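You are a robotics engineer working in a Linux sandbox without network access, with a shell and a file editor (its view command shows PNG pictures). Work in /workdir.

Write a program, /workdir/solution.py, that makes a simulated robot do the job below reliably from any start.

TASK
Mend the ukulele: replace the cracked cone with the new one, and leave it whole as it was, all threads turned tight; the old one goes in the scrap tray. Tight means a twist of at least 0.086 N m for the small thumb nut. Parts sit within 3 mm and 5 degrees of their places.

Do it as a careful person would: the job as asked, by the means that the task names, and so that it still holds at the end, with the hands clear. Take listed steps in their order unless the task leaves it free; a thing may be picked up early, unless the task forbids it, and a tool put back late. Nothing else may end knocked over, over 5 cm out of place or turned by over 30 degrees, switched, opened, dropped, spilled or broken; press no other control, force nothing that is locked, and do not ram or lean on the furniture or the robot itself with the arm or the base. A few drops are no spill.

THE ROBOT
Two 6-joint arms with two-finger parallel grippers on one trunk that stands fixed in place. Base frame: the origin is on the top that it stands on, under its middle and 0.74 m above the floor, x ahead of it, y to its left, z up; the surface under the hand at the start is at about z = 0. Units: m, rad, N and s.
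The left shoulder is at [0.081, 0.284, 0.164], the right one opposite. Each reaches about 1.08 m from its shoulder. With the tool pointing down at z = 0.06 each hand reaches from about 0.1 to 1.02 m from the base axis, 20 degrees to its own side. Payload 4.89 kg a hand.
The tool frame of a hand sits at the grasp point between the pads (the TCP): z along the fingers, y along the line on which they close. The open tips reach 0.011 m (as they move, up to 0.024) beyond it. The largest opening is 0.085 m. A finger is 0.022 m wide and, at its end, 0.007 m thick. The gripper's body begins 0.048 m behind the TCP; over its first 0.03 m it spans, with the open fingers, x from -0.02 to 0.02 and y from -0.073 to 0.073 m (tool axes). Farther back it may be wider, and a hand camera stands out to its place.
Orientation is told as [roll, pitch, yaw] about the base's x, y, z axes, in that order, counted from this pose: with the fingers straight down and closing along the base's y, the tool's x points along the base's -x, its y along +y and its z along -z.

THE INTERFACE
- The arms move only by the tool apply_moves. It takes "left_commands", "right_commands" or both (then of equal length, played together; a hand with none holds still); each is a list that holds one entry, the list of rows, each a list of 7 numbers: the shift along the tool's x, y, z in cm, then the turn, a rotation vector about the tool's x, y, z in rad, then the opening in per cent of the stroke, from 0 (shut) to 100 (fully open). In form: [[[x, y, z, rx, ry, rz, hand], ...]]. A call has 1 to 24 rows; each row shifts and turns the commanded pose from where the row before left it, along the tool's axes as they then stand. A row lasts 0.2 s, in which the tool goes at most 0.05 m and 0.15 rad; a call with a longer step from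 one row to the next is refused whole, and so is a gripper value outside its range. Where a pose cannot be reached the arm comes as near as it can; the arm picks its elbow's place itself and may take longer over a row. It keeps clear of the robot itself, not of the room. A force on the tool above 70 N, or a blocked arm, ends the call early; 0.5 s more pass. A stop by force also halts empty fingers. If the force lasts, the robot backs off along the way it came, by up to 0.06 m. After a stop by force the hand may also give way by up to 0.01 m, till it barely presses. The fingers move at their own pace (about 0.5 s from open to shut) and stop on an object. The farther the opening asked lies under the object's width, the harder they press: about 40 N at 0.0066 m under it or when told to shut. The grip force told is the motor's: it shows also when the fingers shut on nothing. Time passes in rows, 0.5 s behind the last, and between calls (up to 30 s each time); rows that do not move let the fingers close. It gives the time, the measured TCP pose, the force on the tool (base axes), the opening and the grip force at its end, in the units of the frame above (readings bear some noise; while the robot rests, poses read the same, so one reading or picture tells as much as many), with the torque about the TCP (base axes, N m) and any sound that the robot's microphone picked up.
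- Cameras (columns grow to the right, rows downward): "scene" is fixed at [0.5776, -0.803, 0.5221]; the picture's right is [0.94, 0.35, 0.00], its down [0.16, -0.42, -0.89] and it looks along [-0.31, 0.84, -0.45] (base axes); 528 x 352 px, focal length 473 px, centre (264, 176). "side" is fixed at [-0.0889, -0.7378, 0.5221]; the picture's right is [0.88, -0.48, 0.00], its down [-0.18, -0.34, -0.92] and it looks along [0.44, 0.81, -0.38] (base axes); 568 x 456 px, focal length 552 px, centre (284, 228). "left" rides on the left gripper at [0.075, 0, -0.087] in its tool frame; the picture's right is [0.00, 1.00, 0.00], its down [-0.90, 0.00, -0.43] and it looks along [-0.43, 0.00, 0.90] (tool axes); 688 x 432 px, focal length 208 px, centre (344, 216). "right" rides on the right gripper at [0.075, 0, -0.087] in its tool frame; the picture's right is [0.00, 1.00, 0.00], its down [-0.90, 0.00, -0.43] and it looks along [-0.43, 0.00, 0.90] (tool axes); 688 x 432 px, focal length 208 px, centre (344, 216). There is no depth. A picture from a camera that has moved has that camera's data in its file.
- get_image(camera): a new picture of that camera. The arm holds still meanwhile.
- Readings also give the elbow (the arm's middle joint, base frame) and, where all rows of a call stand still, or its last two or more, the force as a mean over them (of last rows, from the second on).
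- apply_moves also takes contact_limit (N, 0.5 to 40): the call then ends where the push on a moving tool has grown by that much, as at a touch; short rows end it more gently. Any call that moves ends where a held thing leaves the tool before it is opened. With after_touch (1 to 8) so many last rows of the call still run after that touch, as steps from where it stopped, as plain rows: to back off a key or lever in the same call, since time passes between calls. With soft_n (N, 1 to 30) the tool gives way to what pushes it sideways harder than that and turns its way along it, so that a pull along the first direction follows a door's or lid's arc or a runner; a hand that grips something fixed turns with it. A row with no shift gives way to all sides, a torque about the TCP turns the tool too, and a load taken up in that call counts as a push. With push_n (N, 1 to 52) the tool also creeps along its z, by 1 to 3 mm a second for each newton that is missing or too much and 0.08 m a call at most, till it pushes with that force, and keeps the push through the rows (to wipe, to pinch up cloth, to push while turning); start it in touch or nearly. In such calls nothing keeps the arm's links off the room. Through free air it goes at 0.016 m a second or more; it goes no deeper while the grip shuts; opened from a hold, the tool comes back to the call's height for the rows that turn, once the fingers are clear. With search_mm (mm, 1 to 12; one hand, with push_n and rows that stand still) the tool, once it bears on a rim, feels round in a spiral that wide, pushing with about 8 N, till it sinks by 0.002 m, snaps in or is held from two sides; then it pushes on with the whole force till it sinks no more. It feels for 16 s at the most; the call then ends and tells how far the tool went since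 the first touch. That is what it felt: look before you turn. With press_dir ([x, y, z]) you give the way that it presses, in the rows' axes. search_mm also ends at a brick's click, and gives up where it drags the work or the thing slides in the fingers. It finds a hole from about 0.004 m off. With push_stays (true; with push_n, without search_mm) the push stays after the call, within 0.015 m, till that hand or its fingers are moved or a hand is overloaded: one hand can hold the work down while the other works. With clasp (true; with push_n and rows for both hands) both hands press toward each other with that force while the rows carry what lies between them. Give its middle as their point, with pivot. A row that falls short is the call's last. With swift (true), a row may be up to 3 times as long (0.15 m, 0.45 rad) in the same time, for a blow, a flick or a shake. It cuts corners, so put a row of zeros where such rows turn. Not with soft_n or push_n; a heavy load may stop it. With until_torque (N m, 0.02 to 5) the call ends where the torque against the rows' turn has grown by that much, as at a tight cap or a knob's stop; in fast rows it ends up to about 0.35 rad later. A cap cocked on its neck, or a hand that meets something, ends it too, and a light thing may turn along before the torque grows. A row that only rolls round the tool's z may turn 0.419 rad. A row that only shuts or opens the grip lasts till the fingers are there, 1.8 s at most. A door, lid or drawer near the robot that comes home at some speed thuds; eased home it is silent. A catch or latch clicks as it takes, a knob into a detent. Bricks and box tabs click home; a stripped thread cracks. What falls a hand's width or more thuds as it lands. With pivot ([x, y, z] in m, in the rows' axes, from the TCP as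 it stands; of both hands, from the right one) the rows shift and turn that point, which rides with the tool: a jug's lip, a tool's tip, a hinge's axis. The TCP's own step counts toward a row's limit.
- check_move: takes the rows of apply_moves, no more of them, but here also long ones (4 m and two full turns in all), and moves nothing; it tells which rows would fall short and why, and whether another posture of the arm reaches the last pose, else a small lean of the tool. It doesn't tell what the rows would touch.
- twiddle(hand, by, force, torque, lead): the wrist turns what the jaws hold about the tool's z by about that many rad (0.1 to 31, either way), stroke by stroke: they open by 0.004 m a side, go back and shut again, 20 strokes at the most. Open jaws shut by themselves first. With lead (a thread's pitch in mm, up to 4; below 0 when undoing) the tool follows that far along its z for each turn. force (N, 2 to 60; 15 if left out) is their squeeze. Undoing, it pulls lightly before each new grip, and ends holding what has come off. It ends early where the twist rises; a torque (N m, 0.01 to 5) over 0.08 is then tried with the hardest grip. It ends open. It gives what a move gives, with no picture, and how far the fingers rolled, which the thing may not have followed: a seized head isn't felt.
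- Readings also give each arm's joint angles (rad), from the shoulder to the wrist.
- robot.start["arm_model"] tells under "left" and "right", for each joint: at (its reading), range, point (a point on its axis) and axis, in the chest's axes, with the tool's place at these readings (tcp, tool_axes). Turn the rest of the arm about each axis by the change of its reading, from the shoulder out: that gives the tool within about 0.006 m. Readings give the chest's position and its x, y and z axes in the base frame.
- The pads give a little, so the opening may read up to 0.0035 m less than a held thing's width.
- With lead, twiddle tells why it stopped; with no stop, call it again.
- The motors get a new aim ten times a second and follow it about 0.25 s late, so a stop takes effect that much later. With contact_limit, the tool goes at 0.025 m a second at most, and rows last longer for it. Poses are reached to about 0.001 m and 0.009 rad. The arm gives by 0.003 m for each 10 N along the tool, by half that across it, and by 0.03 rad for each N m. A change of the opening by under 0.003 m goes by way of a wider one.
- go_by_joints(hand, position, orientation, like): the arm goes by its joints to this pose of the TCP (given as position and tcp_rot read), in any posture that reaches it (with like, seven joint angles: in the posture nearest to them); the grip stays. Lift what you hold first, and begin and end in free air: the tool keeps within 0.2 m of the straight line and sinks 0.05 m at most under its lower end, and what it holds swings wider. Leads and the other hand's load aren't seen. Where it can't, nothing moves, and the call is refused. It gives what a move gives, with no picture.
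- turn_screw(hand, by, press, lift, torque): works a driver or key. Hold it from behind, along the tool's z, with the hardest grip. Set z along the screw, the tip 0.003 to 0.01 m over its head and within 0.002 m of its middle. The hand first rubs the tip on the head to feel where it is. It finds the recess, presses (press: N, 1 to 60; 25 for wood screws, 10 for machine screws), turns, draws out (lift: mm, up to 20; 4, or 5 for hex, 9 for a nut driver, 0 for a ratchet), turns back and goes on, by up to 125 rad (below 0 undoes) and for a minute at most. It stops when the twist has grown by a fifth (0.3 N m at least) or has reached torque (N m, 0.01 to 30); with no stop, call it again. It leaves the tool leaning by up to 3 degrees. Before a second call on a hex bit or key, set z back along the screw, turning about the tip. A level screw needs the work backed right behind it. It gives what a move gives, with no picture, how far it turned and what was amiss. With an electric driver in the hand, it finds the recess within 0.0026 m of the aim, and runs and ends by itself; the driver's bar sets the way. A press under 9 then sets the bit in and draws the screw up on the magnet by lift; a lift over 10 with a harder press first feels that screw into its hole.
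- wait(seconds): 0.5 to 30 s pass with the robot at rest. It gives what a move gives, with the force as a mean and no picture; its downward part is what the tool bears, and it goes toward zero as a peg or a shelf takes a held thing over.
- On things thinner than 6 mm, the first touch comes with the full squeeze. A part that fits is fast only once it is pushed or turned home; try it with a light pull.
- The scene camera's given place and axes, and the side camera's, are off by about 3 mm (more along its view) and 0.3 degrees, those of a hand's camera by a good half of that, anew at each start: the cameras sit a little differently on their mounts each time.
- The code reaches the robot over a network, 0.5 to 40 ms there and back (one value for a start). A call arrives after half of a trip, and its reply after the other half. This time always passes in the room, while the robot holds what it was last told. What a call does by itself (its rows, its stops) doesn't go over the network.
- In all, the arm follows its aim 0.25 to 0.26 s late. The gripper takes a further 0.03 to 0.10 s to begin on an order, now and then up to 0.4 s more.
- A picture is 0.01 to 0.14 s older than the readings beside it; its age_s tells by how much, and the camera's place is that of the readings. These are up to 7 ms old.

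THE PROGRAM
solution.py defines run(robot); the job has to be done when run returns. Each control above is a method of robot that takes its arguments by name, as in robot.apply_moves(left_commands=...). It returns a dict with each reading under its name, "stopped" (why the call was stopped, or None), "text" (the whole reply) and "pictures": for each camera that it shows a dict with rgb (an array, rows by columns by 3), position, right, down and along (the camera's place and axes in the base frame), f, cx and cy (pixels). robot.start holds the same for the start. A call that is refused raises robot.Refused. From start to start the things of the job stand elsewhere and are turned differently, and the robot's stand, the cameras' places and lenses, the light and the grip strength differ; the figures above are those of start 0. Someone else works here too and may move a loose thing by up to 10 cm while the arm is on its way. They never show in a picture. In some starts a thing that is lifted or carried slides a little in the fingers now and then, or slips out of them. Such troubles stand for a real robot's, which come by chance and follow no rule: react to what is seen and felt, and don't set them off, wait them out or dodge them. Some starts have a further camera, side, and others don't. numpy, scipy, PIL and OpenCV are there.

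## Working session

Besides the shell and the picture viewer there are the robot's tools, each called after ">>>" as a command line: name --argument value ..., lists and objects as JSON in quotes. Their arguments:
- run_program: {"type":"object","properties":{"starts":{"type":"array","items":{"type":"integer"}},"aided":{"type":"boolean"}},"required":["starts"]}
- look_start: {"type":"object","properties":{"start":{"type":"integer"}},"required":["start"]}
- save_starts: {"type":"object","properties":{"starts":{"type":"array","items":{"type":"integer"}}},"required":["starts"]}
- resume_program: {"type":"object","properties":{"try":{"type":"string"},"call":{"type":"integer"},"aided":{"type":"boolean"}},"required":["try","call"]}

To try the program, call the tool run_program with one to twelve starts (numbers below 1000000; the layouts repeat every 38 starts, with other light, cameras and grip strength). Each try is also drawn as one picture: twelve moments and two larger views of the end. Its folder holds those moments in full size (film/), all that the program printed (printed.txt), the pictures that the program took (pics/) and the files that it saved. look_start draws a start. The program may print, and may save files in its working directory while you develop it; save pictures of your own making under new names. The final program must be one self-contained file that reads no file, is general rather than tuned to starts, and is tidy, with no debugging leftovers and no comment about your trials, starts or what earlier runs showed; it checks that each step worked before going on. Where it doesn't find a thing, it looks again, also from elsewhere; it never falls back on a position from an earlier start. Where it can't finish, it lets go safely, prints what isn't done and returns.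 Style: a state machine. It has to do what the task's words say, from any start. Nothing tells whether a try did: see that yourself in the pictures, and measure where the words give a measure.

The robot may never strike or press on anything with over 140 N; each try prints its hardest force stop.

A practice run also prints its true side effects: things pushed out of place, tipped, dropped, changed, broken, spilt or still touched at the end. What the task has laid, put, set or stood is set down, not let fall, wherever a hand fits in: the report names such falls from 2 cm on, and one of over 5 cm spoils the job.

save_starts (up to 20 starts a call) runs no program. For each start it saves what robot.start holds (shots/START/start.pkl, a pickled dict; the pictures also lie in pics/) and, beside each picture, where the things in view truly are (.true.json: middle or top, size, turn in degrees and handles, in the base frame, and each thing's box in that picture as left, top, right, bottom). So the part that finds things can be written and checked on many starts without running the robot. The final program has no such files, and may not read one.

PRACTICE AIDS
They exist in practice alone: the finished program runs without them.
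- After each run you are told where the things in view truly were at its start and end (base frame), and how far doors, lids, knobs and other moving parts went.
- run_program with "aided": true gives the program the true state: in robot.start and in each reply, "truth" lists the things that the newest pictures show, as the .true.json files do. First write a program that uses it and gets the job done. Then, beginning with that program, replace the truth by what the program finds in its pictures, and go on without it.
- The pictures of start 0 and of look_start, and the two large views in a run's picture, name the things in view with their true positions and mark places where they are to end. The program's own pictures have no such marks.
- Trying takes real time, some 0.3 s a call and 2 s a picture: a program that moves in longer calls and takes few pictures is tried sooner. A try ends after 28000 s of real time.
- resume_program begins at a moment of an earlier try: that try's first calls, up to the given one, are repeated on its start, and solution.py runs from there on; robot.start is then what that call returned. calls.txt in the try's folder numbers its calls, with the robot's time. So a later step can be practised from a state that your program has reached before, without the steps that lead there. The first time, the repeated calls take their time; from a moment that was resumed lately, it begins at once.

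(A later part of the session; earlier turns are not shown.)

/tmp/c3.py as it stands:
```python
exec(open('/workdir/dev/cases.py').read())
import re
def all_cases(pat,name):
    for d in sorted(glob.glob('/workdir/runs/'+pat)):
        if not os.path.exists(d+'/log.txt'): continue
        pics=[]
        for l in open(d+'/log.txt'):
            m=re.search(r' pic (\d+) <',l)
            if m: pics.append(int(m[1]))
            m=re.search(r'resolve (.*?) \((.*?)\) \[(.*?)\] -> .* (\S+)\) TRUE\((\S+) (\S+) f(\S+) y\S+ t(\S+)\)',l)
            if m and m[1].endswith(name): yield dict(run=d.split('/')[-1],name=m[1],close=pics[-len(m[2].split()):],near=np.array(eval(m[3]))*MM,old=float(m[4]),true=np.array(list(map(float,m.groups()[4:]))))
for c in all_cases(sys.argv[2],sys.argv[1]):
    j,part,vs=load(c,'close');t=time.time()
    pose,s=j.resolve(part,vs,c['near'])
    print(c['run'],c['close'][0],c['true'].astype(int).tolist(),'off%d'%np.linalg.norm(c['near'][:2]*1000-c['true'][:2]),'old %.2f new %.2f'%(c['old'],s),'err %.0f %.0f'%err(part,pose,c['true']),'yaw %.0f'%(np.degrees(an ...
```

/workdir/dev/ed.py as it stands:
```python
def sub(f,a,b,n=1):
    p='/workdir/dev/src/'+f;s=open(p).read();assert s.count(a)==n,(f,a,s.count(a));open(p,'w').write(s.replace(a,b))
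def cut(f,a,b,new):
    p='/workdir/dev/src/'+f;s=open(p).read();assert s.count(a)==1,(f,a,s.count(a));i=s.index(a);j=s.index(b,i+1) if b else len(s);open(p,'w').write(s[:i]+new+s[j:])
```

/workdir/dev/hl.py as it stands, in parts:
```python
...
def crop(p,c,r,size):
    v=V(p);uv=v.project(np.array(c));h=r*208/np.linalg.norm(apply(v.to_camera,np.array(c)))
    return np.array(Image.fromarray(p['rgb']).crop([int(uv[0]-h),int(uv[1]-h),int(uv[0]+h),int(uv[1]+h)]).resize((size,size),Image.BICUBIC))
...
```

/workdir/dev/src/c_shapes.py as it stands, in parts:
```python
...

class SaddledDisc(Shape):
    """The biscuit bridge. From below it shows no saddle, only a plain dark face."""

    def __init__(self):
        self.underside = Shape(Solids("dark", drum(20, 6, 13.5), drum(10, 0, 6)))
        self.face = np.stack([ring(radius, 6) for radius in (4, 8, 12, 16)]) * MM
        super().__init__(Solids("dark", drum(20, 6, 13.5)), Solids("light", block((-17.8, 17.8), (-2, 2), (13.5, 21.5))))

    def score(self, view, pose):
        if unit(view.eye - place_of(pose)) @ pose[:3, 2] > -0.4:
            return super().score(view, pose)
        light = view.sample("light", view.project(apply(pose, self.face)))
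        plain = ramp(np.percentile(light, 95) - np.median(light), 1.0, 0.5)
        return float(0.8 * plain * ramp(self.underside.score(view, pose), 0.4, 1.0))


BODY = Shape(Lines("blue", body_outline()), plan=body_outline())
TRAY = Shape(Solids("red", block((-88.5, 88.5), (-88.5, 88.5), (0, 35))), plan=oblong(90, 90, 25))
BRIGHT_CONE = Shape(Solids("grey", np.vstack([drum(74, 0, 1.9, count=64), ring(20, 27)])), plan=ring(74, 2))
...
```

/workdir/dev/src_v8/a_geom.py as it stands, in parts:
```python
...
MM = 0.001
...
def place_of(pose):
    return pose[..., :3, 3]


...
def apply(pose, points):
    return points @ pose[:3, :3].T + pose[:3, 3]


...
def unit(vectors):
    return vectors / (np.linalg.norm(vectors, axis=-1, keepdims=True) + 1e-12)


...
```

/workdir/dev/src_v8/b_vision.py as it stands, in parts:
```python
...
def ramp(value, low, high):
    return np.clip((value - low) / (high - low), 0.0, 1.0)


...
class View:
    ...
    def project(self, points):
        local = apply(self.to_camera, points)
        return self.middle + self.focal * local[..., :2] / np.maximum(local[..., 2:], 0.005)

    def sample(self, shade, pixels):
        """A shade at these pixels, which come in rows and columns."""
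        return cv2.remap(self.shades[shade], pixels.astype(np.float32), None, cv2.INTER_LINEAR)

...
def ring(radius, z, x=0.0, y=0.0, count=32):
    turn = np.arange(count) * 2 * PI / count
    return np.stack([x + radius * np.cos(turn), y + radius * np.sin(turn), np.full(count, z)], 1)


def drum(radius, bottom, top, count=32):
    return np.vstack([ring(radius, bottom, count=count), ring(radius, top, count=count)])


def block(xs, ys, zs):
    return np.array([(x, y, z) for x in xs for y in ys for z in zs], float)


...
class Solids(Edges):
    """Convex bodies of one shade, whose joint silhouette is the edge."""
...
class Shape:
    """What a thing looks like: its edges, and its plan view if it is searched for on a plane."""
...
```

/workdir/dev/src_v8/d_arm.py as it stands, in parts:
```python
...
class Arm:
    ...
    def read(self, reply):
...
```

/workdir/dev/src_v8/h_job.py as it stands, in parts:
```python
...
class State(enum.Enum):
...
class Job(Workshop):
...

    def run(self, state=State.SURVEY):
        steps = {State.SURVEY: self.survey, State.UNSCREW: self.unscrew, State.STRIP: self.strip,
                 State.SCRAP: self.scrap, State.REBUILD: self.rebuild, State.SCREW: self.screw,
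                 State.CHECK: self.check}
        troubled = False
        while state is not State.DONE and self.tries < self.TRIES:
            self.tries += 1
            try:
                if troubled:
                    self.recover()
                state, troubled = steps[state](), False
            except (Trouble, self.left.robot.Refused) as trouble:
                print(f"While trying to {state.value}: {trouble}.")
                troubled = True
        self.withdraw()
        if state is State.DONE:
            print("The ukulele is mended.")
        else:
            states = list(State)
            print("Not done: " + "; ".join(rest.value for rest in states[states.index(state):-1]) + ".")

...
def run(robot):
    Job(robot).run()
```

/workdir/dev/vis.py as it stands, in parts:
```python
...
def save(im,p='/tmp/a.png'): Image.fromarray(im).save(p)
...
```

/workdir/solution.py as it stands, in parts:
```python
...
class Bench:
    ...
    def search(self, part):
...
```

```bash
cd /workdir && python - <<'E'
exec(open('/workdir/dev/ed.py').read())
cut('c_shapes.py','class SaddledDisc','BODY = Shape(','''class SaddledDisc(Shape):
    """The biscuit bridge. From below it shows no saddle, only a plain dark face."""

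    def __init__(self):
        disc, saddle = drum(20, 6, 13.5), block((-17.8, 17.8), (-2, 2), (13.5, 21.5))
        super().__init__(Solids("dark", disc), Solids("light", saddle))
        self.underside = Shape(Solids("dark", disc, drum(10, 0, 6)))
        self.face = np.stack([ring(radius, 6) for radius in (4, 8, 12, 16)]) * MM

    def score(self, view, pose):
        if unit(view.eye - place_of(pose)) @ pose[:3, 2] > -0.25:
            return super().score(view, pose)
        light = view.sample("light", view.project(apply(pose, self.face)))
        plain = ramp(np.percentile(light, 95) - np.median(light), 1.0, 0.5)
        return float(0.85 * plain * ramp(self.underside.score(view, pose), 0.3, 0.85))


''')
E
(OMP_NUM_THREADS=1 timeout 560 python /tmp/c3.py 'biscuit bridge' '028_start144' > /tmp/b1.txt 2>&1 &) ; (OMP_NUM_THREADS=1 python /tmp/c3.py 'biscuit bridge' '0[12][187]_start*[0-35-9]' > /tmp/b2.txt 2>&1); sleep 170; awk '{print $(NF-8),$(NF-6),$(NF-4),$(NF-3)}' /tmp/b2.txt | tr '\n' ';'; echo; awk '{print $2,$7,$9,$11,$13,$14}' /tmp/b1.txt | tr '\n' ';'
```

```text
0.86 0.86 0 0;0.82 0.82 0 -0;0.83 0.83 0 1;0.87 0.88 1 0;0.93 0.94 1 0;0.83 0.83 1 1;0.90 0.90 1 0;0.85 0.85 0 0;0.91 0.91 0 1;0.90 0.90 0 1;0.88 0.88 0 1;0.90 0.90 0 1;0.90 0.90 1 1;0.90 0.90 0 1;0.90 0.90 0 1;0.90 0.90 0 1;0.88 0.88 0 1;0.90 0.90 0 1;0.88 0.88 0 1;0.92 0.92 1 0;0.86 0.86 0 0;0.88 0.88 0 0;0.81 0.81 1 -1;0.85 0.85 0 0;0.94 0.94 0 0;0.93 0.93 0 0;0.93 0.93 0 0;0.89 0.89 0 2;0.91 0.91 0 1;0.92 0.92 0 1;0.91 0.91 0 1;0.91 0.91 0 0;0.93 0.93 0 0;0.94 0.94 0 0;0.89 0.89 1 0;0.94 0.94 0 0;0.94 0.94 0 0;0.85 0.85 1 0;0.78 0.78 0 0;0.90 0.90 0 1;0.90 0.90 0 1;0.85 0.85 1 0;0.91 0.91 0 0;0.93 0.93 0 0;0.79 0.79 0 0;0.93 0.94 1 0;0.93 0.93 0 0;
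60 off2 0.52 0.59 0 -1;64 off29 0.37 0.71 0 -0;68 off81 0.28 0.29 99 -93;76 off2 0.53 0.53 2 -96;80 off177 0.32 0.33 171 -80;84 off34 0.48 0.55 1 4;93 off1 0.47 0.75 1 -1;97 off39 0.39 0.73 0 -0;101 off29 0.40 0.56 0 -0;109 off4 0.47 0.75 0 -1;113 off223 0.35 0.31 210 -127;117 off140 0.32 0.27 138 -153;125 off62 0.30 0.27 66 -101;129 off0 0.47 0.73 0 -1;133 off137 0.29 0.29 144 -112;141 off2 0.48 0.76 0 -2;145 off35 0.43 0.70 0 -1;149 off222 0.38 0.31 221 -118;157 off66 0.30 0.34 81 -103;161 off2 0.48 0.75 0 -1;165 off32 0.36 0.61 0 -2;173 off1 0.47 0.73 0 -0;177 off140 0.27 0.28 150 -139;181 off69 0.38 0.42 62 -107;189 off1 0.48 0.77 0 -0;193 off67 0.33 0.29 68 -100;197 off107 0.33 0.23 99 -138;205 off0 0.47 0.74 0 -1;209 off224 0.40 0.36 213 -121;213 off66 0.33 0.27 73 -103;221 off0 0.49 0.76 0 -1;225 off144 0.39 0.36 129 -95;229 off123 0.41 0.43 116 -85;237 off1 0.48 0.74 0 -1;241 off37 0.52 0.69 0 -2;245 off212 0.31 0.23 210 -55;253 off1 0.44 0.70 1 -1;257 off38 0.40 0.30 39 -94;261 off36 0.50 0.80 1 -0;269 off1 0.45 0.71 1 -1;273 off206 0.39 0.37 212 -75;277 off170 0.27 0.23 175 -44;285 off1 0.44 0.69 1 -1;289 off43 0.34 0.34 13 -79;293 off98 0.43 0.40 116 -75;301 off1 0.45 0.71 1 -1;305 off313 0.38 0.29 308 -96;309 off33 0.47 0.76 1 -0;317 off2 0.45 0.70 1 -1;321 off93 0.38 0.40 108 -75;325 off52 0.31 0.32 46 -86;333 off2 0.45 0.70 1 -1;337 off316 0.36 0.38 302 -85;341 off183 0.30 0.23 206 -129;349 off1 0.45 0.71 1 -1;353 off103 0.40 0.36 102 -92;357 off39 0.43 0.44 1 -131;365 off2 0.44 0.68 1 -1;369 off186 0.31 0.32 206 -112;373 off176 0.26 0.26 183 -142;381 off2 0.45 0.70 1 -1;385 off89 0.44 0.43 75 -86;389 off61 0.39 0.43 72 -75;397 off1 0.46 0.72 1 -1;401 off172 0.28 0.23 187 -98;405 off307 0.42 0.36 292 -70;413 off2 0.45 0.71 1 -1;
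```

```bash
cd /workdir && python - <<'E'
exec(open('/workdir/dev/ed.py').read())
sub('h_job.py','def run(self, state=State.SURVEY):','def run(self):')
sub('h_job.py','''        troubled = False
        while''','''        state, troubled = State.SURVEY, False
        while''')
E
awk 'length>120' dev/src/*.py; dev/mk.sh; grep -n -i -E "truth|pickle|open\(|debug|trial|inject|start [0-9]" solution.py; python -m pyflakes solution.py 2>&1 | head; OMP_NUM_THREADS=1 timeout 300 python dev/fuzz.py 0 3 2>&1 | tail; cp -r dev/src dev/src_v9; cp solution.py dev/solution_029.py; md5sum solution.py
```

```text
1864 solution.py
python3.13: No module named pyflakes
0 0 350 1 8s The ukulele is mended. | 
1 0.08 488 7 17s The ukulele is mended. | 
2 0.03 351 1 7s The ukulele is mended. | 
cb34d079359fcad2ad2083223ac7f475  solution.py
```

>>> run_program --starts '[36,151,152,153,154,155,156,157,158,159,160,161]'

```text
start 36: the simulator could not run this start; take another

start 151: the program ran to its end; ended at 1868 s after 718 calls; force stops 0; side effects: none; picture: runs/029_start151/film.png
truly, at the start (base frame, m): new cone middle [0.223, 0.313, 0.014], turned -23.0 degrees; biscuit bridge middle [0.257, 0.03, 0.077], turned -90.0 degrees; cover plate middle [0.257, 0.03, 0.086], turned -90.0 degrees; tailpiece middle [0.257, 0.114, 0.081], turned -90.0 degrees; small thumb nut middle [0.257, 0.114, 0.086], turned -90.0 degrees; small thumb nut middle [0.323, -0.022, 0.083], turned -90.0 degrees; small thumb nut middle [0.191, -0.022, 0.083], turned -90.0 degrees; cracked cone middle [0.257, 0.03, 0.059], turned -90.0 degrees; scrap tray top [0.529, 0.216, 0.004], turned -113.0 degrees; leaflet middle [0.495, -0.153, 0.133], turned -92.0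 degrees; scrap tray middle [0.529, 0.216, 0.018], turned -113.0 degrees; resonator ukulele middle [0.257, -0.168, 0.047], turned -90.0 degrees
truly, at the end (base frame, m): new cone middle [0.251, 0.033, 0.059], turned -22.0 degrees; biscuit bridge middle [0.252, 0.033, 0.077], turned -89.0 degrees; cover plate middle [0.251, 0.032, 0.086], turned -88.0 degrees; tailpiece middle [0.25, 0.116, 0.081], turned -88.0 degrees; small thumb nut middle [0.25, 0.116, 0.085], turned -139.0 degrees; small thumb nut middle [0.32, -0.018, 0.082], turned -134.0 degrees; small thumb nut middle [0.188, -0.021, 0.082], turned -140.0 degrees; cracked cone middle [0.529, 0.217, 0.018], turned -90.0 degrees; scrap tray top [0.529, 0.216, 0.004], turned -113.0 degrees; leaflet middle [0.495, -0.153, 0.133], turned -92.0 degrees; resonator ukulele middle [0.258, -0.166, 0.047], turned -88.0 degrees
The ukulele is mended.

start 152: the program ran to its end; ended at 1923 s after 754 calls; force stops 0; side effects: none; picture: runs/029_start152/film.png
truly, at the start (base frame, m): new cone middle [0.253, 0.242, 0.014], turned 71.0 degrees; biscuit bridge middle [0.307, -0.02, 0.077], turned -90.0 degrees; cover plate middle [0.307, -0.02, 0.086], turned -90.0 degrees; tailpiece middle [0.307, 0.064, 0.081], turned -90.0 degrees; small thumb nut middle [0.307, 0.064, 0.086], turned -90.0 degrees; small thumb nut middle [0.373, -0.072, 0.083], turned -90.0 degrees; small thumb nut middle [0.241, -0.072, 0.083], turned -90.0 degrees; cracked cone middle [0.307, -0.02, 0.059], turned -90.0 degrees; scrap tray top [0.551, 0.222, 0.004], turned -78.0 degrees; leaflet middle [0.583, -0.13, 0.133], turned -84.0 degrees; resonator ukulele middle [0.307, -0.218, 0.047], turned -90.0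 degrees; scrap tray middle [0.551, 0.222, 0.018], turned -78.0 degrees
truly, at the end (base frame, m): new cone middle [0.304, -0.016, 0.059], turned 72.0 degrees; biscuit bridge middle [0.304, -0.017, 0.077], turned -89.0 degrees; cover plate middle [0.305, -0.017, 0.086], turned -89.0 degrees; tailpiece middle [0.303, 0.067, 0.081], turned -89.0 degrees; small thumb nut middle [0.303, 0.067, 0.085], turned -144.0 degrees; small thumb nut middle [0.372, -0.067, 0.082], turned -135.0 degrees; small thumb nut middle [0.239, -0.07, 0.082], turned -128.0 degrees; cracked cone middle [0.55, 0.222, 0.018], turned -90.0 degrees; scrap tray top [0.551, 0.222, 0.004], turned -78.0 degrees; resonator ukulele middle [0.308, -0.215, 0.047], turned -89.0 degrees; leaflet middle [0.583, -0.13, 0.133], turned -84.0 degrees
While trying to take off the tailpiece, the cover plate and the biscuit bridge: the part left the fingers.
The ukulele is mended.

start 153: the program ran to its end; ended at 1845 s after 664 calls; force stops 0; side effects: none; picture: runs/029_start153/film.png
truly, at the start (base frame, m): new cone middle [0.243, 0.375, 0.014], turned -12.0 degrees; biscuit bridge middle [0.357, 0.03, 0.077], turned -90.0 degrees; cover plate middle [0.357, 0.03, 0.086], turned -90.0 degrees; tailpiece middle [0.357, 0.114, 0.081], turned -90.0 degrees; small thumb nut middle [0.357, 0.114, 0.086], turned -90.0 degrees; small thumb nut middle [0.423, -0.022, 0.083], turned -90.0 degrees; small thumb nut middle [0.291, -0.022, 0.083], turned -90.0 degrees; cracked cone middle [0.357, 0.03, 0.059], turned -90.0 degrees; scrap tray top [0.48, 0.298, 0.004], turned -112.0 degrees; scrap tray middle [0.48, 0.298, 0.018], turned -112.0 degrees; leaflet middle [0.654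, -0.073, 0.133], turned -94.0 degrees; resonator ukulele middle [0.357, -0.168, 0.047], turned -90.0 degrees
truly, at the end (base frame, m): new cone middle [0.353, 0.032, 0.059], turned -12.0 degrees; biscuit bridge middle [0.353, 0.032, 0.077], turned -89.0 degrees; cover plate middle [0.353, 0.032, 0.086], turned -89.0 degrees; tailpiece middle [0.352, 0.117, 0.081], turned -89.0 degrees; small thumb nut middle [0.352, 0.117, 0.085], turned -138.0 degrees; small thumb nut middle [0.421, -0.018, 0.082], turned -140.0 degrees; small thumb nut middle [0.288, -0.02, 0.082], turned -141.0 degrees; cracked cone middle [0.48, 0.3, 0.018], turned -89.0 degrees; scrap tray top [0.48, 0.298, 0.004], turned -112.0 degrees; resonator ukulele middle [0.357, -0.165, 0.047], turned -89.0 degrees; leaflet middle [0.654, -0.073, 0.133], turned -94.0 degrees
The ukulele is mended.

start 154: the program ran to its end; ended at 1758 s after 596 calls; force stops 0; side effects: none; picture: runs/029_start154/film.png
truly, at the start (base frame, m): new cone middle [0.071, 0.178, 0.014], turned -166.0 degrees; biscuit bridge middle [0.307, -0.02, 0.077], turned -90.0 degrees; cover plate middle [0.307, -0.02, 0.086], turned -90.0 degrees; tailpiece middle [0.307, 0.064, 0.081], turned -90.0 degrees; small thumb nut middle [0.307, 0.064, 0.086], turned -90.0 degrees; small thumb nut middle [0.373, -0.072, 0.083], turned -90.0 degrees; small thumb nut middle [0.241, -0.072, 0.083], turned -90.0 degrees; cracked cone middle [0.307, -0.02, 0.059], turned -90.0 degrees; scrap tray top [0.377, 0.242, 0.004], turned -96.0 degrees; leaflet middle [0.587, -0.106, 0.133], turned -96.0 degrees; resonator ukulele middle [0.307, -0.218, 0.047], turned -90.0 degrees; scrap tray middle [0.377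, 0.242, 0.018], turned -96.0 degrees
truly, at the end (base frame, m): new cone middle [0.303, -0.018, 0.059], turned -165.0 degrees; biscuit bridge middle [0.303, -0.018, 0.077], turned -90.0 degrees; cover plate middle [0.302, -0.018, 0.086], turned -89.0 degrees; tailpiece middle [0.302, 0.066, 0.081], turned -88.0 degrees; small thumb nut middle [0.301, 0.066, 0.085], turned 161.0 degrees; small thumb nut middle [0.37, -0.068, 0.082], turned -138.0 degrees; small thumb nut middle [0.238, -0.071, 0.082], turned -125.0 degrees; cracked cone middle [0.377, 0.243, 0.018], turned -90.0 degrees; scrap tray top [0.377, 0.242, 0.004], turned -96.0 degrees; resonator ukulele middle [0.307, -0.215, 0.047], turned -89.0 degrees; leaflet middle [0.587, -0.106, 0.133], turned -96.0 degrees
The ukulele is mended.

start 155: the program ran to its end; ended at 1865 s after 735 calls; force stops 0; side effects: none; picture: runs/029_start155/film.png
truly, at the start (base frame, m): new cone middle [0.079, 0.27, 0.014], turned 78.0 degrees; biscuit bridge middle [0.307, -0.02, 0.077], turned -90.0 degrees; cover plate middle [0.307, -0.02, 0.086], turned -90.0 degrees; tailpiece middle [0.307, 0.064, 0.081], turned -90.0 degrees; small thumb nut middle [0.307, 0.064, 0.086], turned -90.0 degrees; small thumb nut middle [0.373, -0.072, 0.083], turned -90.0 degrees; small thumb nut middle [0.241, -0.072, 0.083], turned -90.0 degrees; cracked cone middle [0.307, -0.02, 0.059], turned -90.0 degrees; scrap tray top [0.524, 0.207, 0.004], turned -96.0 degrees; leaflet middle [0.614, -0.152, 0.133], turned -93.0 degrees; resonator ukulele middle [0.307, -0.218, 0.047], turned -90.0 degrees; scrap tray middle [0.524, 0.207, 0.018], turned -96.0 degrees
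truly, at the end (base frame, m): new cone middle [0.303, -0.018, 0.059], turned 78.0 degrees; biscuit bridge middle [0.303, -0.018, 0.077], turned -89.0 degrees; cover plate middle [0.304, -0.018, 0.086], turned -89.0 degrees; tailpiece middle [0.302, 0.067, 0.081], turned -89.0 degrees; small thumb nut middle [0.302, 0.067, 0.085], turned -138.0 degrees; small thumb nut middle [0.371, -0.068, 0.082], turned -131.0 degrees; small thumb nut middle [0.238, -0.07, 0.082], turned -118.0 degrees; cracked cone middle [0.524, 0.209, 0.018], turned -89.0 degrees; scrap tray top [0.524, 0.207, 0.004], turned -96.0 degrees; resonator ukulele middle [0.307, -0.215, 0.047], turned -89.0 degrees; leaflet middle [0.614, -0.152, 0.133], turned -93.0 degrees
The ukulele is mended.

start 156: the program ran to its end; ended at 1825 s after 700 calls; force stops 0; side effects: none; picture: runs/029_start156/film.png
truly, at the start (base frame, m): new cone middle [0.161, 0.24, 0.014], turned -104.0 degrees; biscuit bridge middle [0.357, -0.02, 0.077], turned -90.0 degrees; cover plate middle [0.357, -0.02, 0.086], turned -90.0 degrees; tailpiece middle [0.357, 0.064, 0.081], turned -90.0 degrees; small thumb nut middle [0.357, 0.064, 0.086], turned -90.0 degrees; small thumb nut middle [0.423, -0.072, 0.083], turned -90.0 degrees; small thumb nut middle [0.291, -0.072, 0.083], turned -90.0 degrees; cracked cone middle [0.357, -0.02, 0.059], turned -90.0 degrees; scrap tray top [0.562, 0.248, 0.004], turned -71.0 degrees; leaflet middle [0.637, -0.137, 0.133], turned -89.0 degrees; scrap tray middle [0.562, 0.248, 0.018], turned -71.0 degrees; resonator ukulele middle [0.357, -0.218, 0.047], turned -90.0 degrees
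truly, at the end (base frame, m): new cone middle [0.352, -0.017, 0.059], turned -103.0 degrees; biscuit bridge middle [0.352, -0.017, 0.077], turned -90.0 degrees; cover plate middle [0.354, -0.017, 0.086], turned -89.0 degrees; tailpiece middle [0.352, 0.066, 0.081], turned -89.0 degrees; small thumb nut middle [0.352, 0.066, 0.085], turned -142.0 degrees; small thumb nut middle [0.42, -0.068, 0.082], turned -160.0 degrees; small thumb nut middle [0.288, -0.071, 0.082], turned -134.0 degrees; cracked cone middle [0.562, 0.249, 0.018], turned -89.0 degrees; scrap tray top [0.562, 0.248, 0.004], turned -71.0 degrees; resonator ukulele middle [0.357, -0.215, 0.047], turned -89.0 degrees; leaflet middle [0.637, -0.137, 0.133], turned -89.0 degrees
The ukulele is mended.

start 157: the program ran to its end; ended at 1848 s after 660 calls; force stops 0; side effects: none; picture: runs/029_start157/film.png
truly, at the start (base frame, m): new cone middle [0.192, 0.232, 0.014], turned -93.0 degrees; biscuit bridge middle [0.357, -0.02, 0.077], turned -90.0 degrees; cover plate middle [0.357, -0.02, 0.086], turned -90.0 degrees; tailpiece middle [0.357, 0.064, 0.081], turned -90.0 degrees; small thumb nut middle [0.357, 0.064, 0.086], turned -90.0 degrees; small thumb nut middle [0.423, -0.072, 0.083], turned -90.0 degrees; small thumb nut middle [0.291, -0.072, 0.083], turned -90.0 degrees; cracked cone middle [0.357, -0.02, 0.059], turned -90.0 degrees; scrap tray top [0.532, 0.266, 0.004], turned -105.0 degrees; leaflet middle [0.627, -0.137, 0.133], turned -93.0 degrees; resonator ukulele middle [0.357, -0.218, 0.047], turned -90.0 degrees; scrap tray middle [0.532, 0.266, 0.018], turned -105.0 degrees
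truly, at the end (base frame, m): new cone middle [0.353, -0.018, 0.059], turned -92.0 degrees; biscuit bridge middle [0.353, -0.018, 0.077], turned -89.0 degrees; cover plate middle [0.353, -0.017, 0.086], turned -89.0 degrees; tailpiece middle [0.352, 0.066, 0.081], turned -88.0 degrees; small thumb nut middle [0.352, 0.066, 0.085], turned -129.0 degrees; small thumb nut middle [0.42, -0.068, 0.082], turned -79.0 degrees; small thumb nut middle [0.288, -0.071, 0.082], turned -128.0 degrees; cracked cone middle [0.531, 0.266, 0.018], turned -90.0 degrees; scrap tray top [0.532, 0.266, 0.004], turned -105.0 degrees; resonator ukulele middle [0.357, -0.215, 0.047], turned -89.0 degrees; leaflet middle [0.627, -0.137, 0.133], turned -93.0 degrees
While trying to take off the thumb nuts: the part left the fingers.
The ukulele is mended.

start 158: the program ran to its end; ended at 1785 s after 635 calls; force stops 0; side effects: none; picture: runs/029_start158/film.png
truly, at the start (base frame, m): new cone middle [0.211, 0.258, 0.014], turned 99.0 degrees; biscuit bridge middle [0.307, -0.02, 0.077], turned -90.0 degrees; cover plate middle [0.307, -0.02, 0.086], turned -90.0 degrees; tailpiece middle [0.307, 0.064, 0.081], turned -90.0 degrees; small thumb nut middle [0.307, 0.064, 0.086], turned -90.0 degrees; small thumb nut middle [0.373, -0.072, 0.083], turned -90.0 degrees; small thumb nut middle [0.241, -0.072, 0.083], turned -90.0 degrees; cracked cone middle [0.307, -0.02, 0.059], turned -90.0 degrees; scrap tray top [0.549, 0.214, 0.004], turned -105.0 degrees; leaflet middle [0.605, -0.195, 0.133], turned -92.0 degrees; scrap tray middle [0.549, 0.214, 0.018], turned -105.0 degrees; resonator ukulele middle [0.307, -0.218, 0.047], turned -90.0 degrees
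truly, at the end (base frame, m): new cone middle [0.303, -0.018, 0.059], turned 100.0 degrees; biscuit bridge middle [0.302, -0.018, 0.077], turned -89.0 degrees; cover plate middle [0.303, -0.018, 0.086], turned -89.0 degrees; tailpiece middle [0.301, 0.065, 0.081], turned -89.0 degrees; small thumb nut middle [0.301, 0.066, 0.085], turned -130.0 degrees; small thumb nut middle [0.37, -0.068, 0.082], turned -129.0 degrees; small thumb nut middle [0.238, -0.071, 0.082], turned -126.0 degrees; cracked cone middle [0.549, 0.215, 0.018], turned -89.0 degrees; scrap tray top [0.549, 0.214, 0.004], turned -105.0 degrees; resonator ukulele middle [0.307, -0.216, 0.047], turned -89.0 degrees; leaflet middle [0.605, -0.195, 0.133], turned -92.0 degrees
The ukulele is mended.

start 159: the program ran to its end; ended at 1846 s after 699 calls; force stops 0; side effects: none; picture: runs/029_start159/film.png
truly, at the start (base frame, m): new cone middle [0.224, 0.293, 0.014], turned 1.0 degrees; biscuit bridge middle [0.357, 0.03, 0.077], turned -90.0 degrees; cover plate middle [0.357, 0.03, 0.086], turned -90.0 degrees; tailpiece middle [0.357, 0.114, 0.081], turned -90.0 degrees; small thumb nut middle [0.357, 0.114, 0.086], turned -90.0 degrees; small thumb nut middle [0.423, -0.022, 0.083], turned -90.0 degrees; small thumb nut middle [0.291, -0.022, 0.083], turned -90.0 degrees; cracked cone middle [0.357, 0.03, 0.059], turned -90.0 degrees; scrap tray top [0.512, 0.31, 0.004], turned -111.0 degrees; leaflet middle [0.63, -0.091, 0.133], turned -94.0 degrees; resonator ukulele middle [0.357, -0.168, 0.047], turned -90.0 degrees; scrap tray middle [0.512, 0.31, 0.018], turned -111.0 degrees
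truly, at the end (base frame, m): new cone middle [0.353, 0.032, 0.059], turned 2.0 degrees; biscuit bridge middle [0.353, 0.031, 0.077], turned -89.0 degrees; cover plate middle [0.353, 0.031, 0.086], turned -88.0 degrees; tailpiece middle [0.351, 0.116, 0.081], turned -89.0 degrees; small thumb nut middle [0.351, 0.116, 0.085], turned -135.0 degrees; small thumb nut middle [0.42, -0.018, 0.082], turned -131.0 degrees; small thumb nut middle [0.288, -0.022, 0.082], turned -126.0 degrees; cracked cone middle [0.511, 0.311, 0.018], turned -89.0 degrees; scrap tray top [0.512, 0.31, 0.004], turned -111.0 degrees; resonator ukulele middle [0.358, -0.166, 0.047], turned -89.0 degrees; leaflet middle [0.63, -0.091, 0.133], turned -94.0 degrees
The ukulele is mended.

start 160: the program ran to its end; ended at 1834 s after 680 calls; force stops 0; side effects: none; picture: runs/029_start160/film.png
truly, at the start (base frame, m): new cone middle [0.192, 0.223, 0.014], turned -102.0 degrees; biscuit bridge middle [0.307, -0.02, 0.077], turned -90.0 degrees; cover plate middle [0.307, -0.02, 0.086], turned -90.0 degrees; tailpiece middle [0.307, 0.064, 0.081], turned -90.0 degrees; small thumb nut middle [0.307, 0.064, 0.086], turned -90.0 degrees; small thumb nut middle [0.373, -0.072, 0.083], turned -90.0 degrees; small thumb nut middle [0.241, -0.072, 0.083], turned -90.0 degrees; cracked cone middle [0.307, -0.02, 0.059], turned -90.0 degrees; scrap tray top [0.474, 0.27, 0.004], turned -121.0 degrees; scrap tray middle [0.474, 0.27, 0.018], turned -121.0 degrees; leaflet middle [0.623, -0.171, 0.133], turned -91.0 degrees; resonator ukulele middle [0.307, -0.218, 0.047], turned -90.0 degrees
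truly, at the end (base frame, m): new cone middle [0.303, -0.018, 0.059], turned -102.0 degrees; biscuit bridge middle [0.303, -0.018, 0.077], turned -89.0 degrees; cover plate middle [0.304, -0.018, 0.086], turned -89.0 degrees; tailpiece middle [0.302, 0.065, 0.081], turned -89.0 degrees; small thumb nut middle [0.302, 0.066, 0.085], turned -134.0 degrees; small thumb nut middle [0.37, -0.068, 0.082], turned -134.0 degrees; small thumb nut middle [0.238, -0.071, 0.082], turned -127.0 degrees; cracked cone middle [0.474, 0.269, 0.018], turned -89.0 degrees; scrap tray top [0.474, 0.27, 0.004], turned -121.0 degrees; resonator ukulele middle [0.307, -0.216, 0.047], turned -89.0 degrees; leaflet middle [0.623, -0.171, 0.133], turned -91.0 degrees
The ukulele is mended.

start 161: the program ran to its end; ended at 1853 s after 707 calls; force stops 0; side effects: none; picture: runs/029_start161/film.png
truly, at the start (base frame, m): new cone middle [0.121, 0.208, 0.014], turned -147.0 degrees; biscuit bridge middle [0.307, -0.02, 0.077], turned -90.0 degrees; cover plate middle [0.307, -0.02, 0.086], turned -90.0 degrees; tailpiece middle [0.307, 0.064, 0.081], turned -90.0 degrees; small thumb nut middle [0.307, 0.064, 0.086], turned -90.0 degrees; small thumb nut middle [0.373, -0.072, 0.083], turned -90.0 degrees; small thumb nut middle [0.241, -0.072, 0.083], turned -90.0 degrees; cracked cone middle [0.307, -0.02, 0.059], turned -90.0 degrees; scrap tray top [0.406, 0.253, 0.004], turned -114.0 degrees; leaflet middle [0.609, -0.158, 0.133], turned -85.0 degrees; scrap tray middle [0.406, 0.253, 0.018], turned -114.0 degrees; resonator ukulele middle [0.307, -0.218, 0.047], turned -90.0 degrees
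truly, at the end (base frame, m): new cone middle [0.303, -0.017, 0.059], turned -146.0 degrees; biscuit bridge middle [0.303, -0.017, 0.077], turned -91.0 degrees; cover plate middle [0.304, -0.017, 0.086], turned -89.0 degrees; tailpiece middle [0.302, 0.067, 0.081], turned -90.0 degrees; small thumb nut middle [0.303, 0.067, 0.085], turned -137.0 degrees; small thumb nut middle [0.371, -0.068, 0.082], turned -137.0 degrees; small thumb nut middle [0.239, -0.07, 0.082], turned 55.0 degrees; cracked cone middle [0.407, 0.255, 0.018], turned -89.0 degrees; scrap tray top [0.406, 0.253, 0.004], turned -114.0 degrees; resonator ukulele middle [0.308, -0.215, 0.047], turned -89.0 degrees; leaflet middle [0.609, -0.158, 0.133], turned -85.0 degrees
The ukulele is mended.
```

```bash
cd /workdir && md5sum solution.py dev/solution_029.py && ls runs/029_start157 && grep -i twiddle runs/029_start157/calls.txt | tail -4 | cut -c1-260; python - <<'E'
import glob,re,numpy as np
from PIL import Image,ImageDraw
ims=[]
for d in sorted(glob.glob('/workdir/runs/029_start1*')):
    fs=sorted(glob.glob(d+'/pics/*_left.png'),key=lambda f:int(re.search(r'/(\d+)_left',f)[1]))
    im=Image.open(fs[-1]).convert('RGB').crop((144,40,544,400));ImageDraw.Draw(im).text((4,4),d[-3:],fill=(255,255,0));ims.append(im)
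S=Image.new('RGB',(1600,1080))
for i,im in enumerate(ims): S.paste(im,(i%4*400,i//4*360))
S.save('/tmp/end029.png')
E
```

```text
cb34d079359fcad2ad2083223ac7f475  solution.py
cb34d079359fcad2ad2083223ac7f475  dev/solution_029.py
calls.txt
film
film.png
pics
printed.txt
solution.py
632 1763.0 s twiddle
633 1788.8 s twiddle
634 1809.9 s twiddle
643 1830.1 s twiddle
```

View /tmp/end029.png

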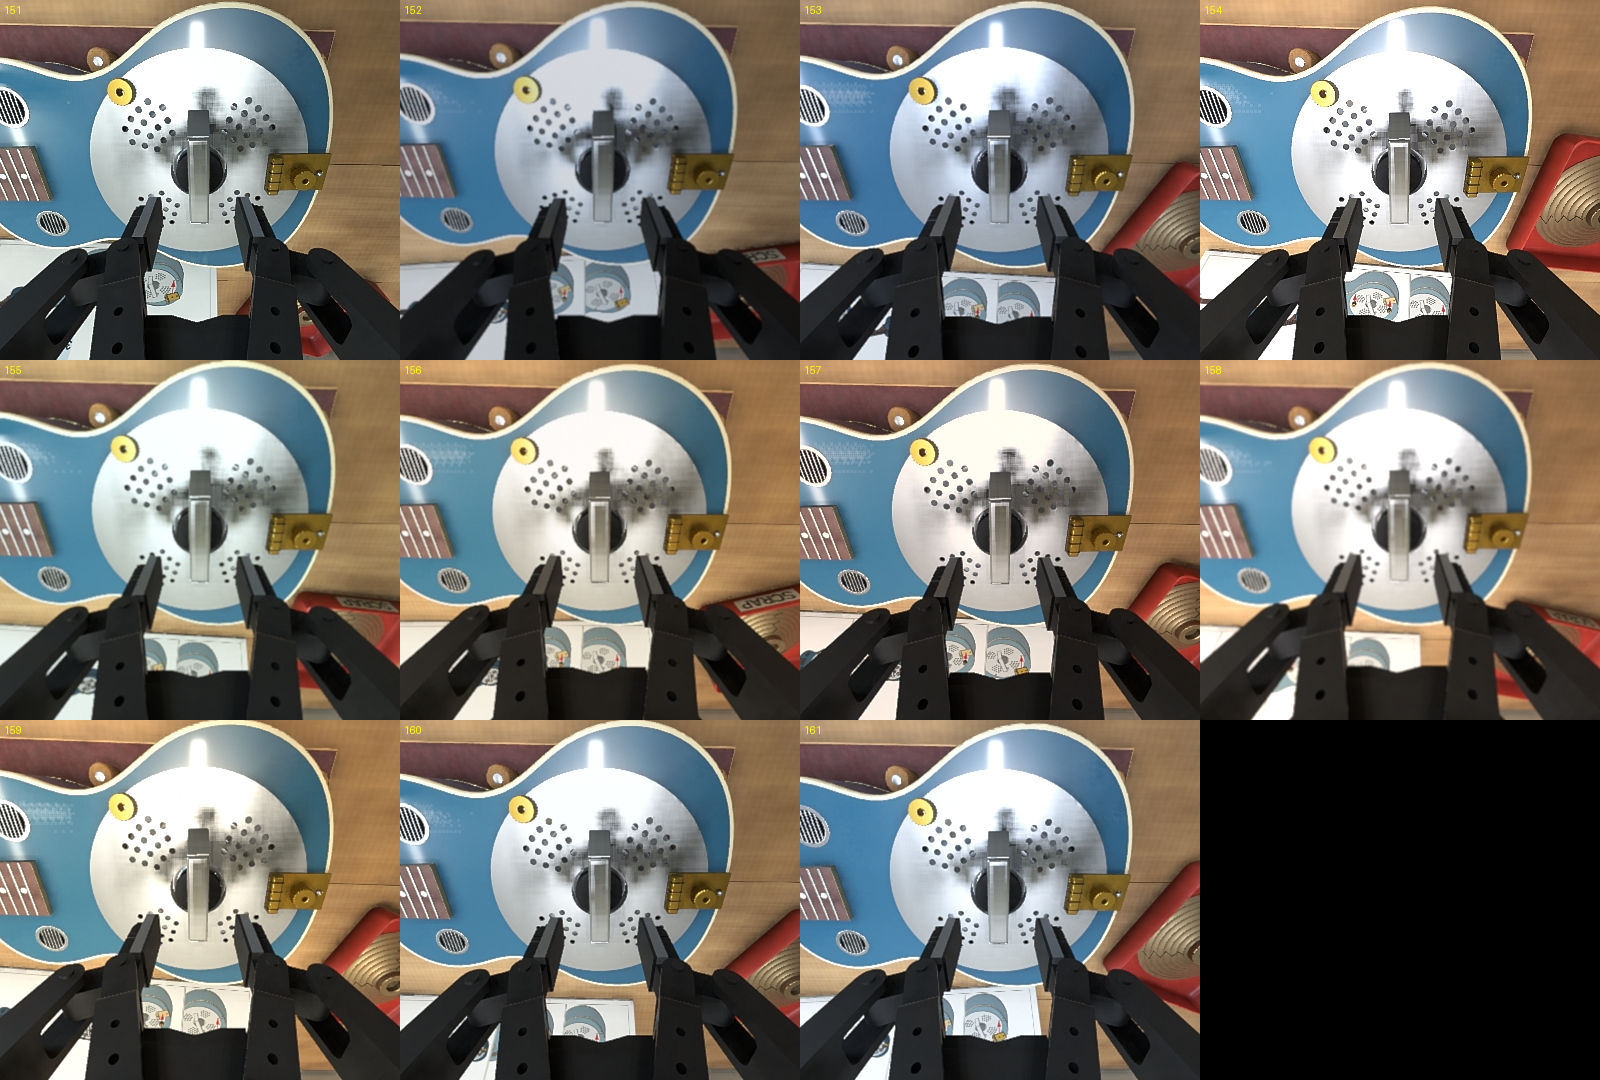

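View /workdir/runs/029_start157/film.png

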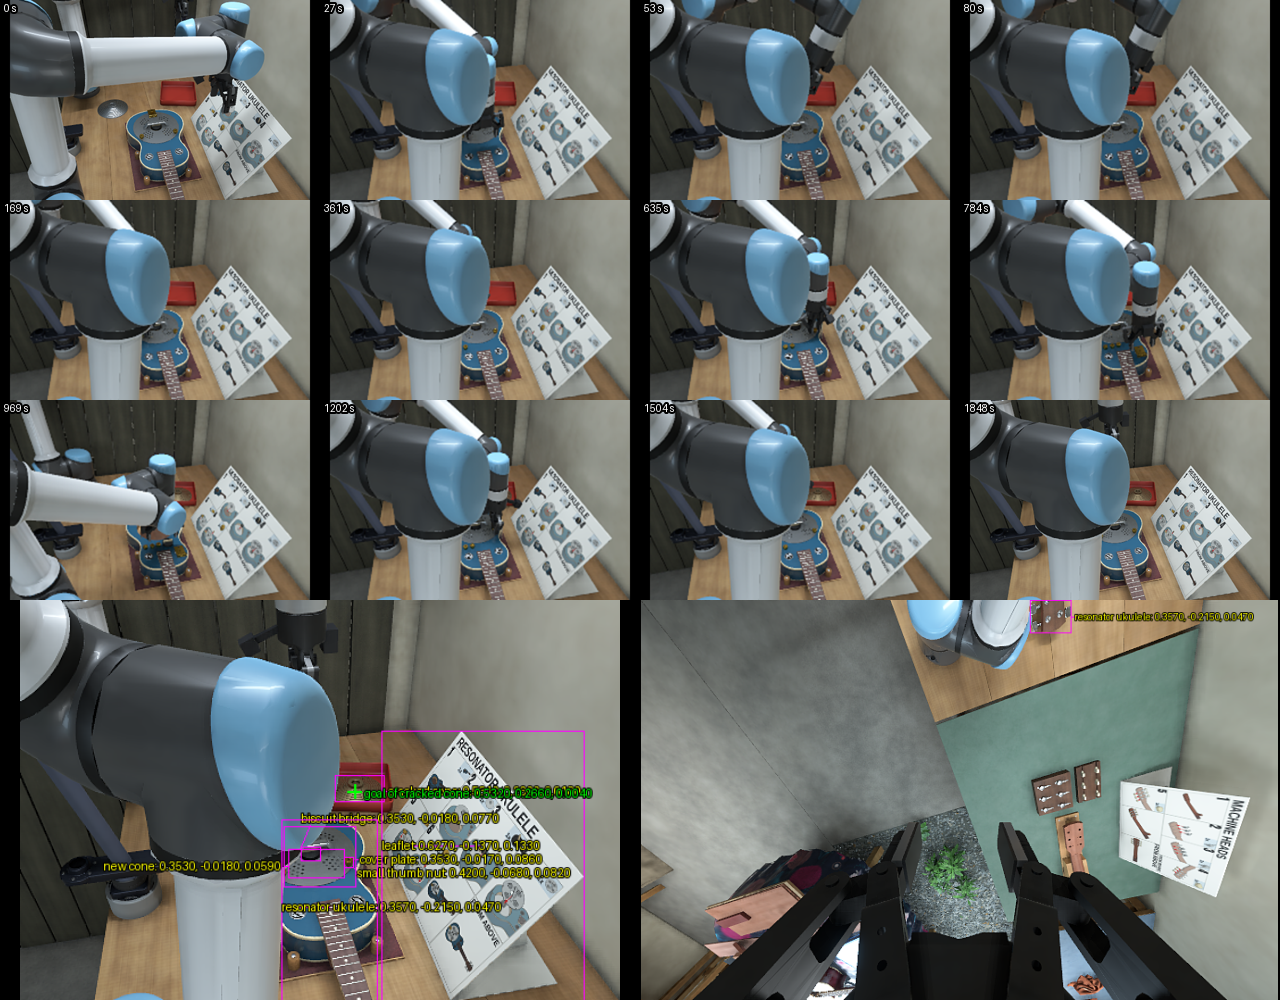

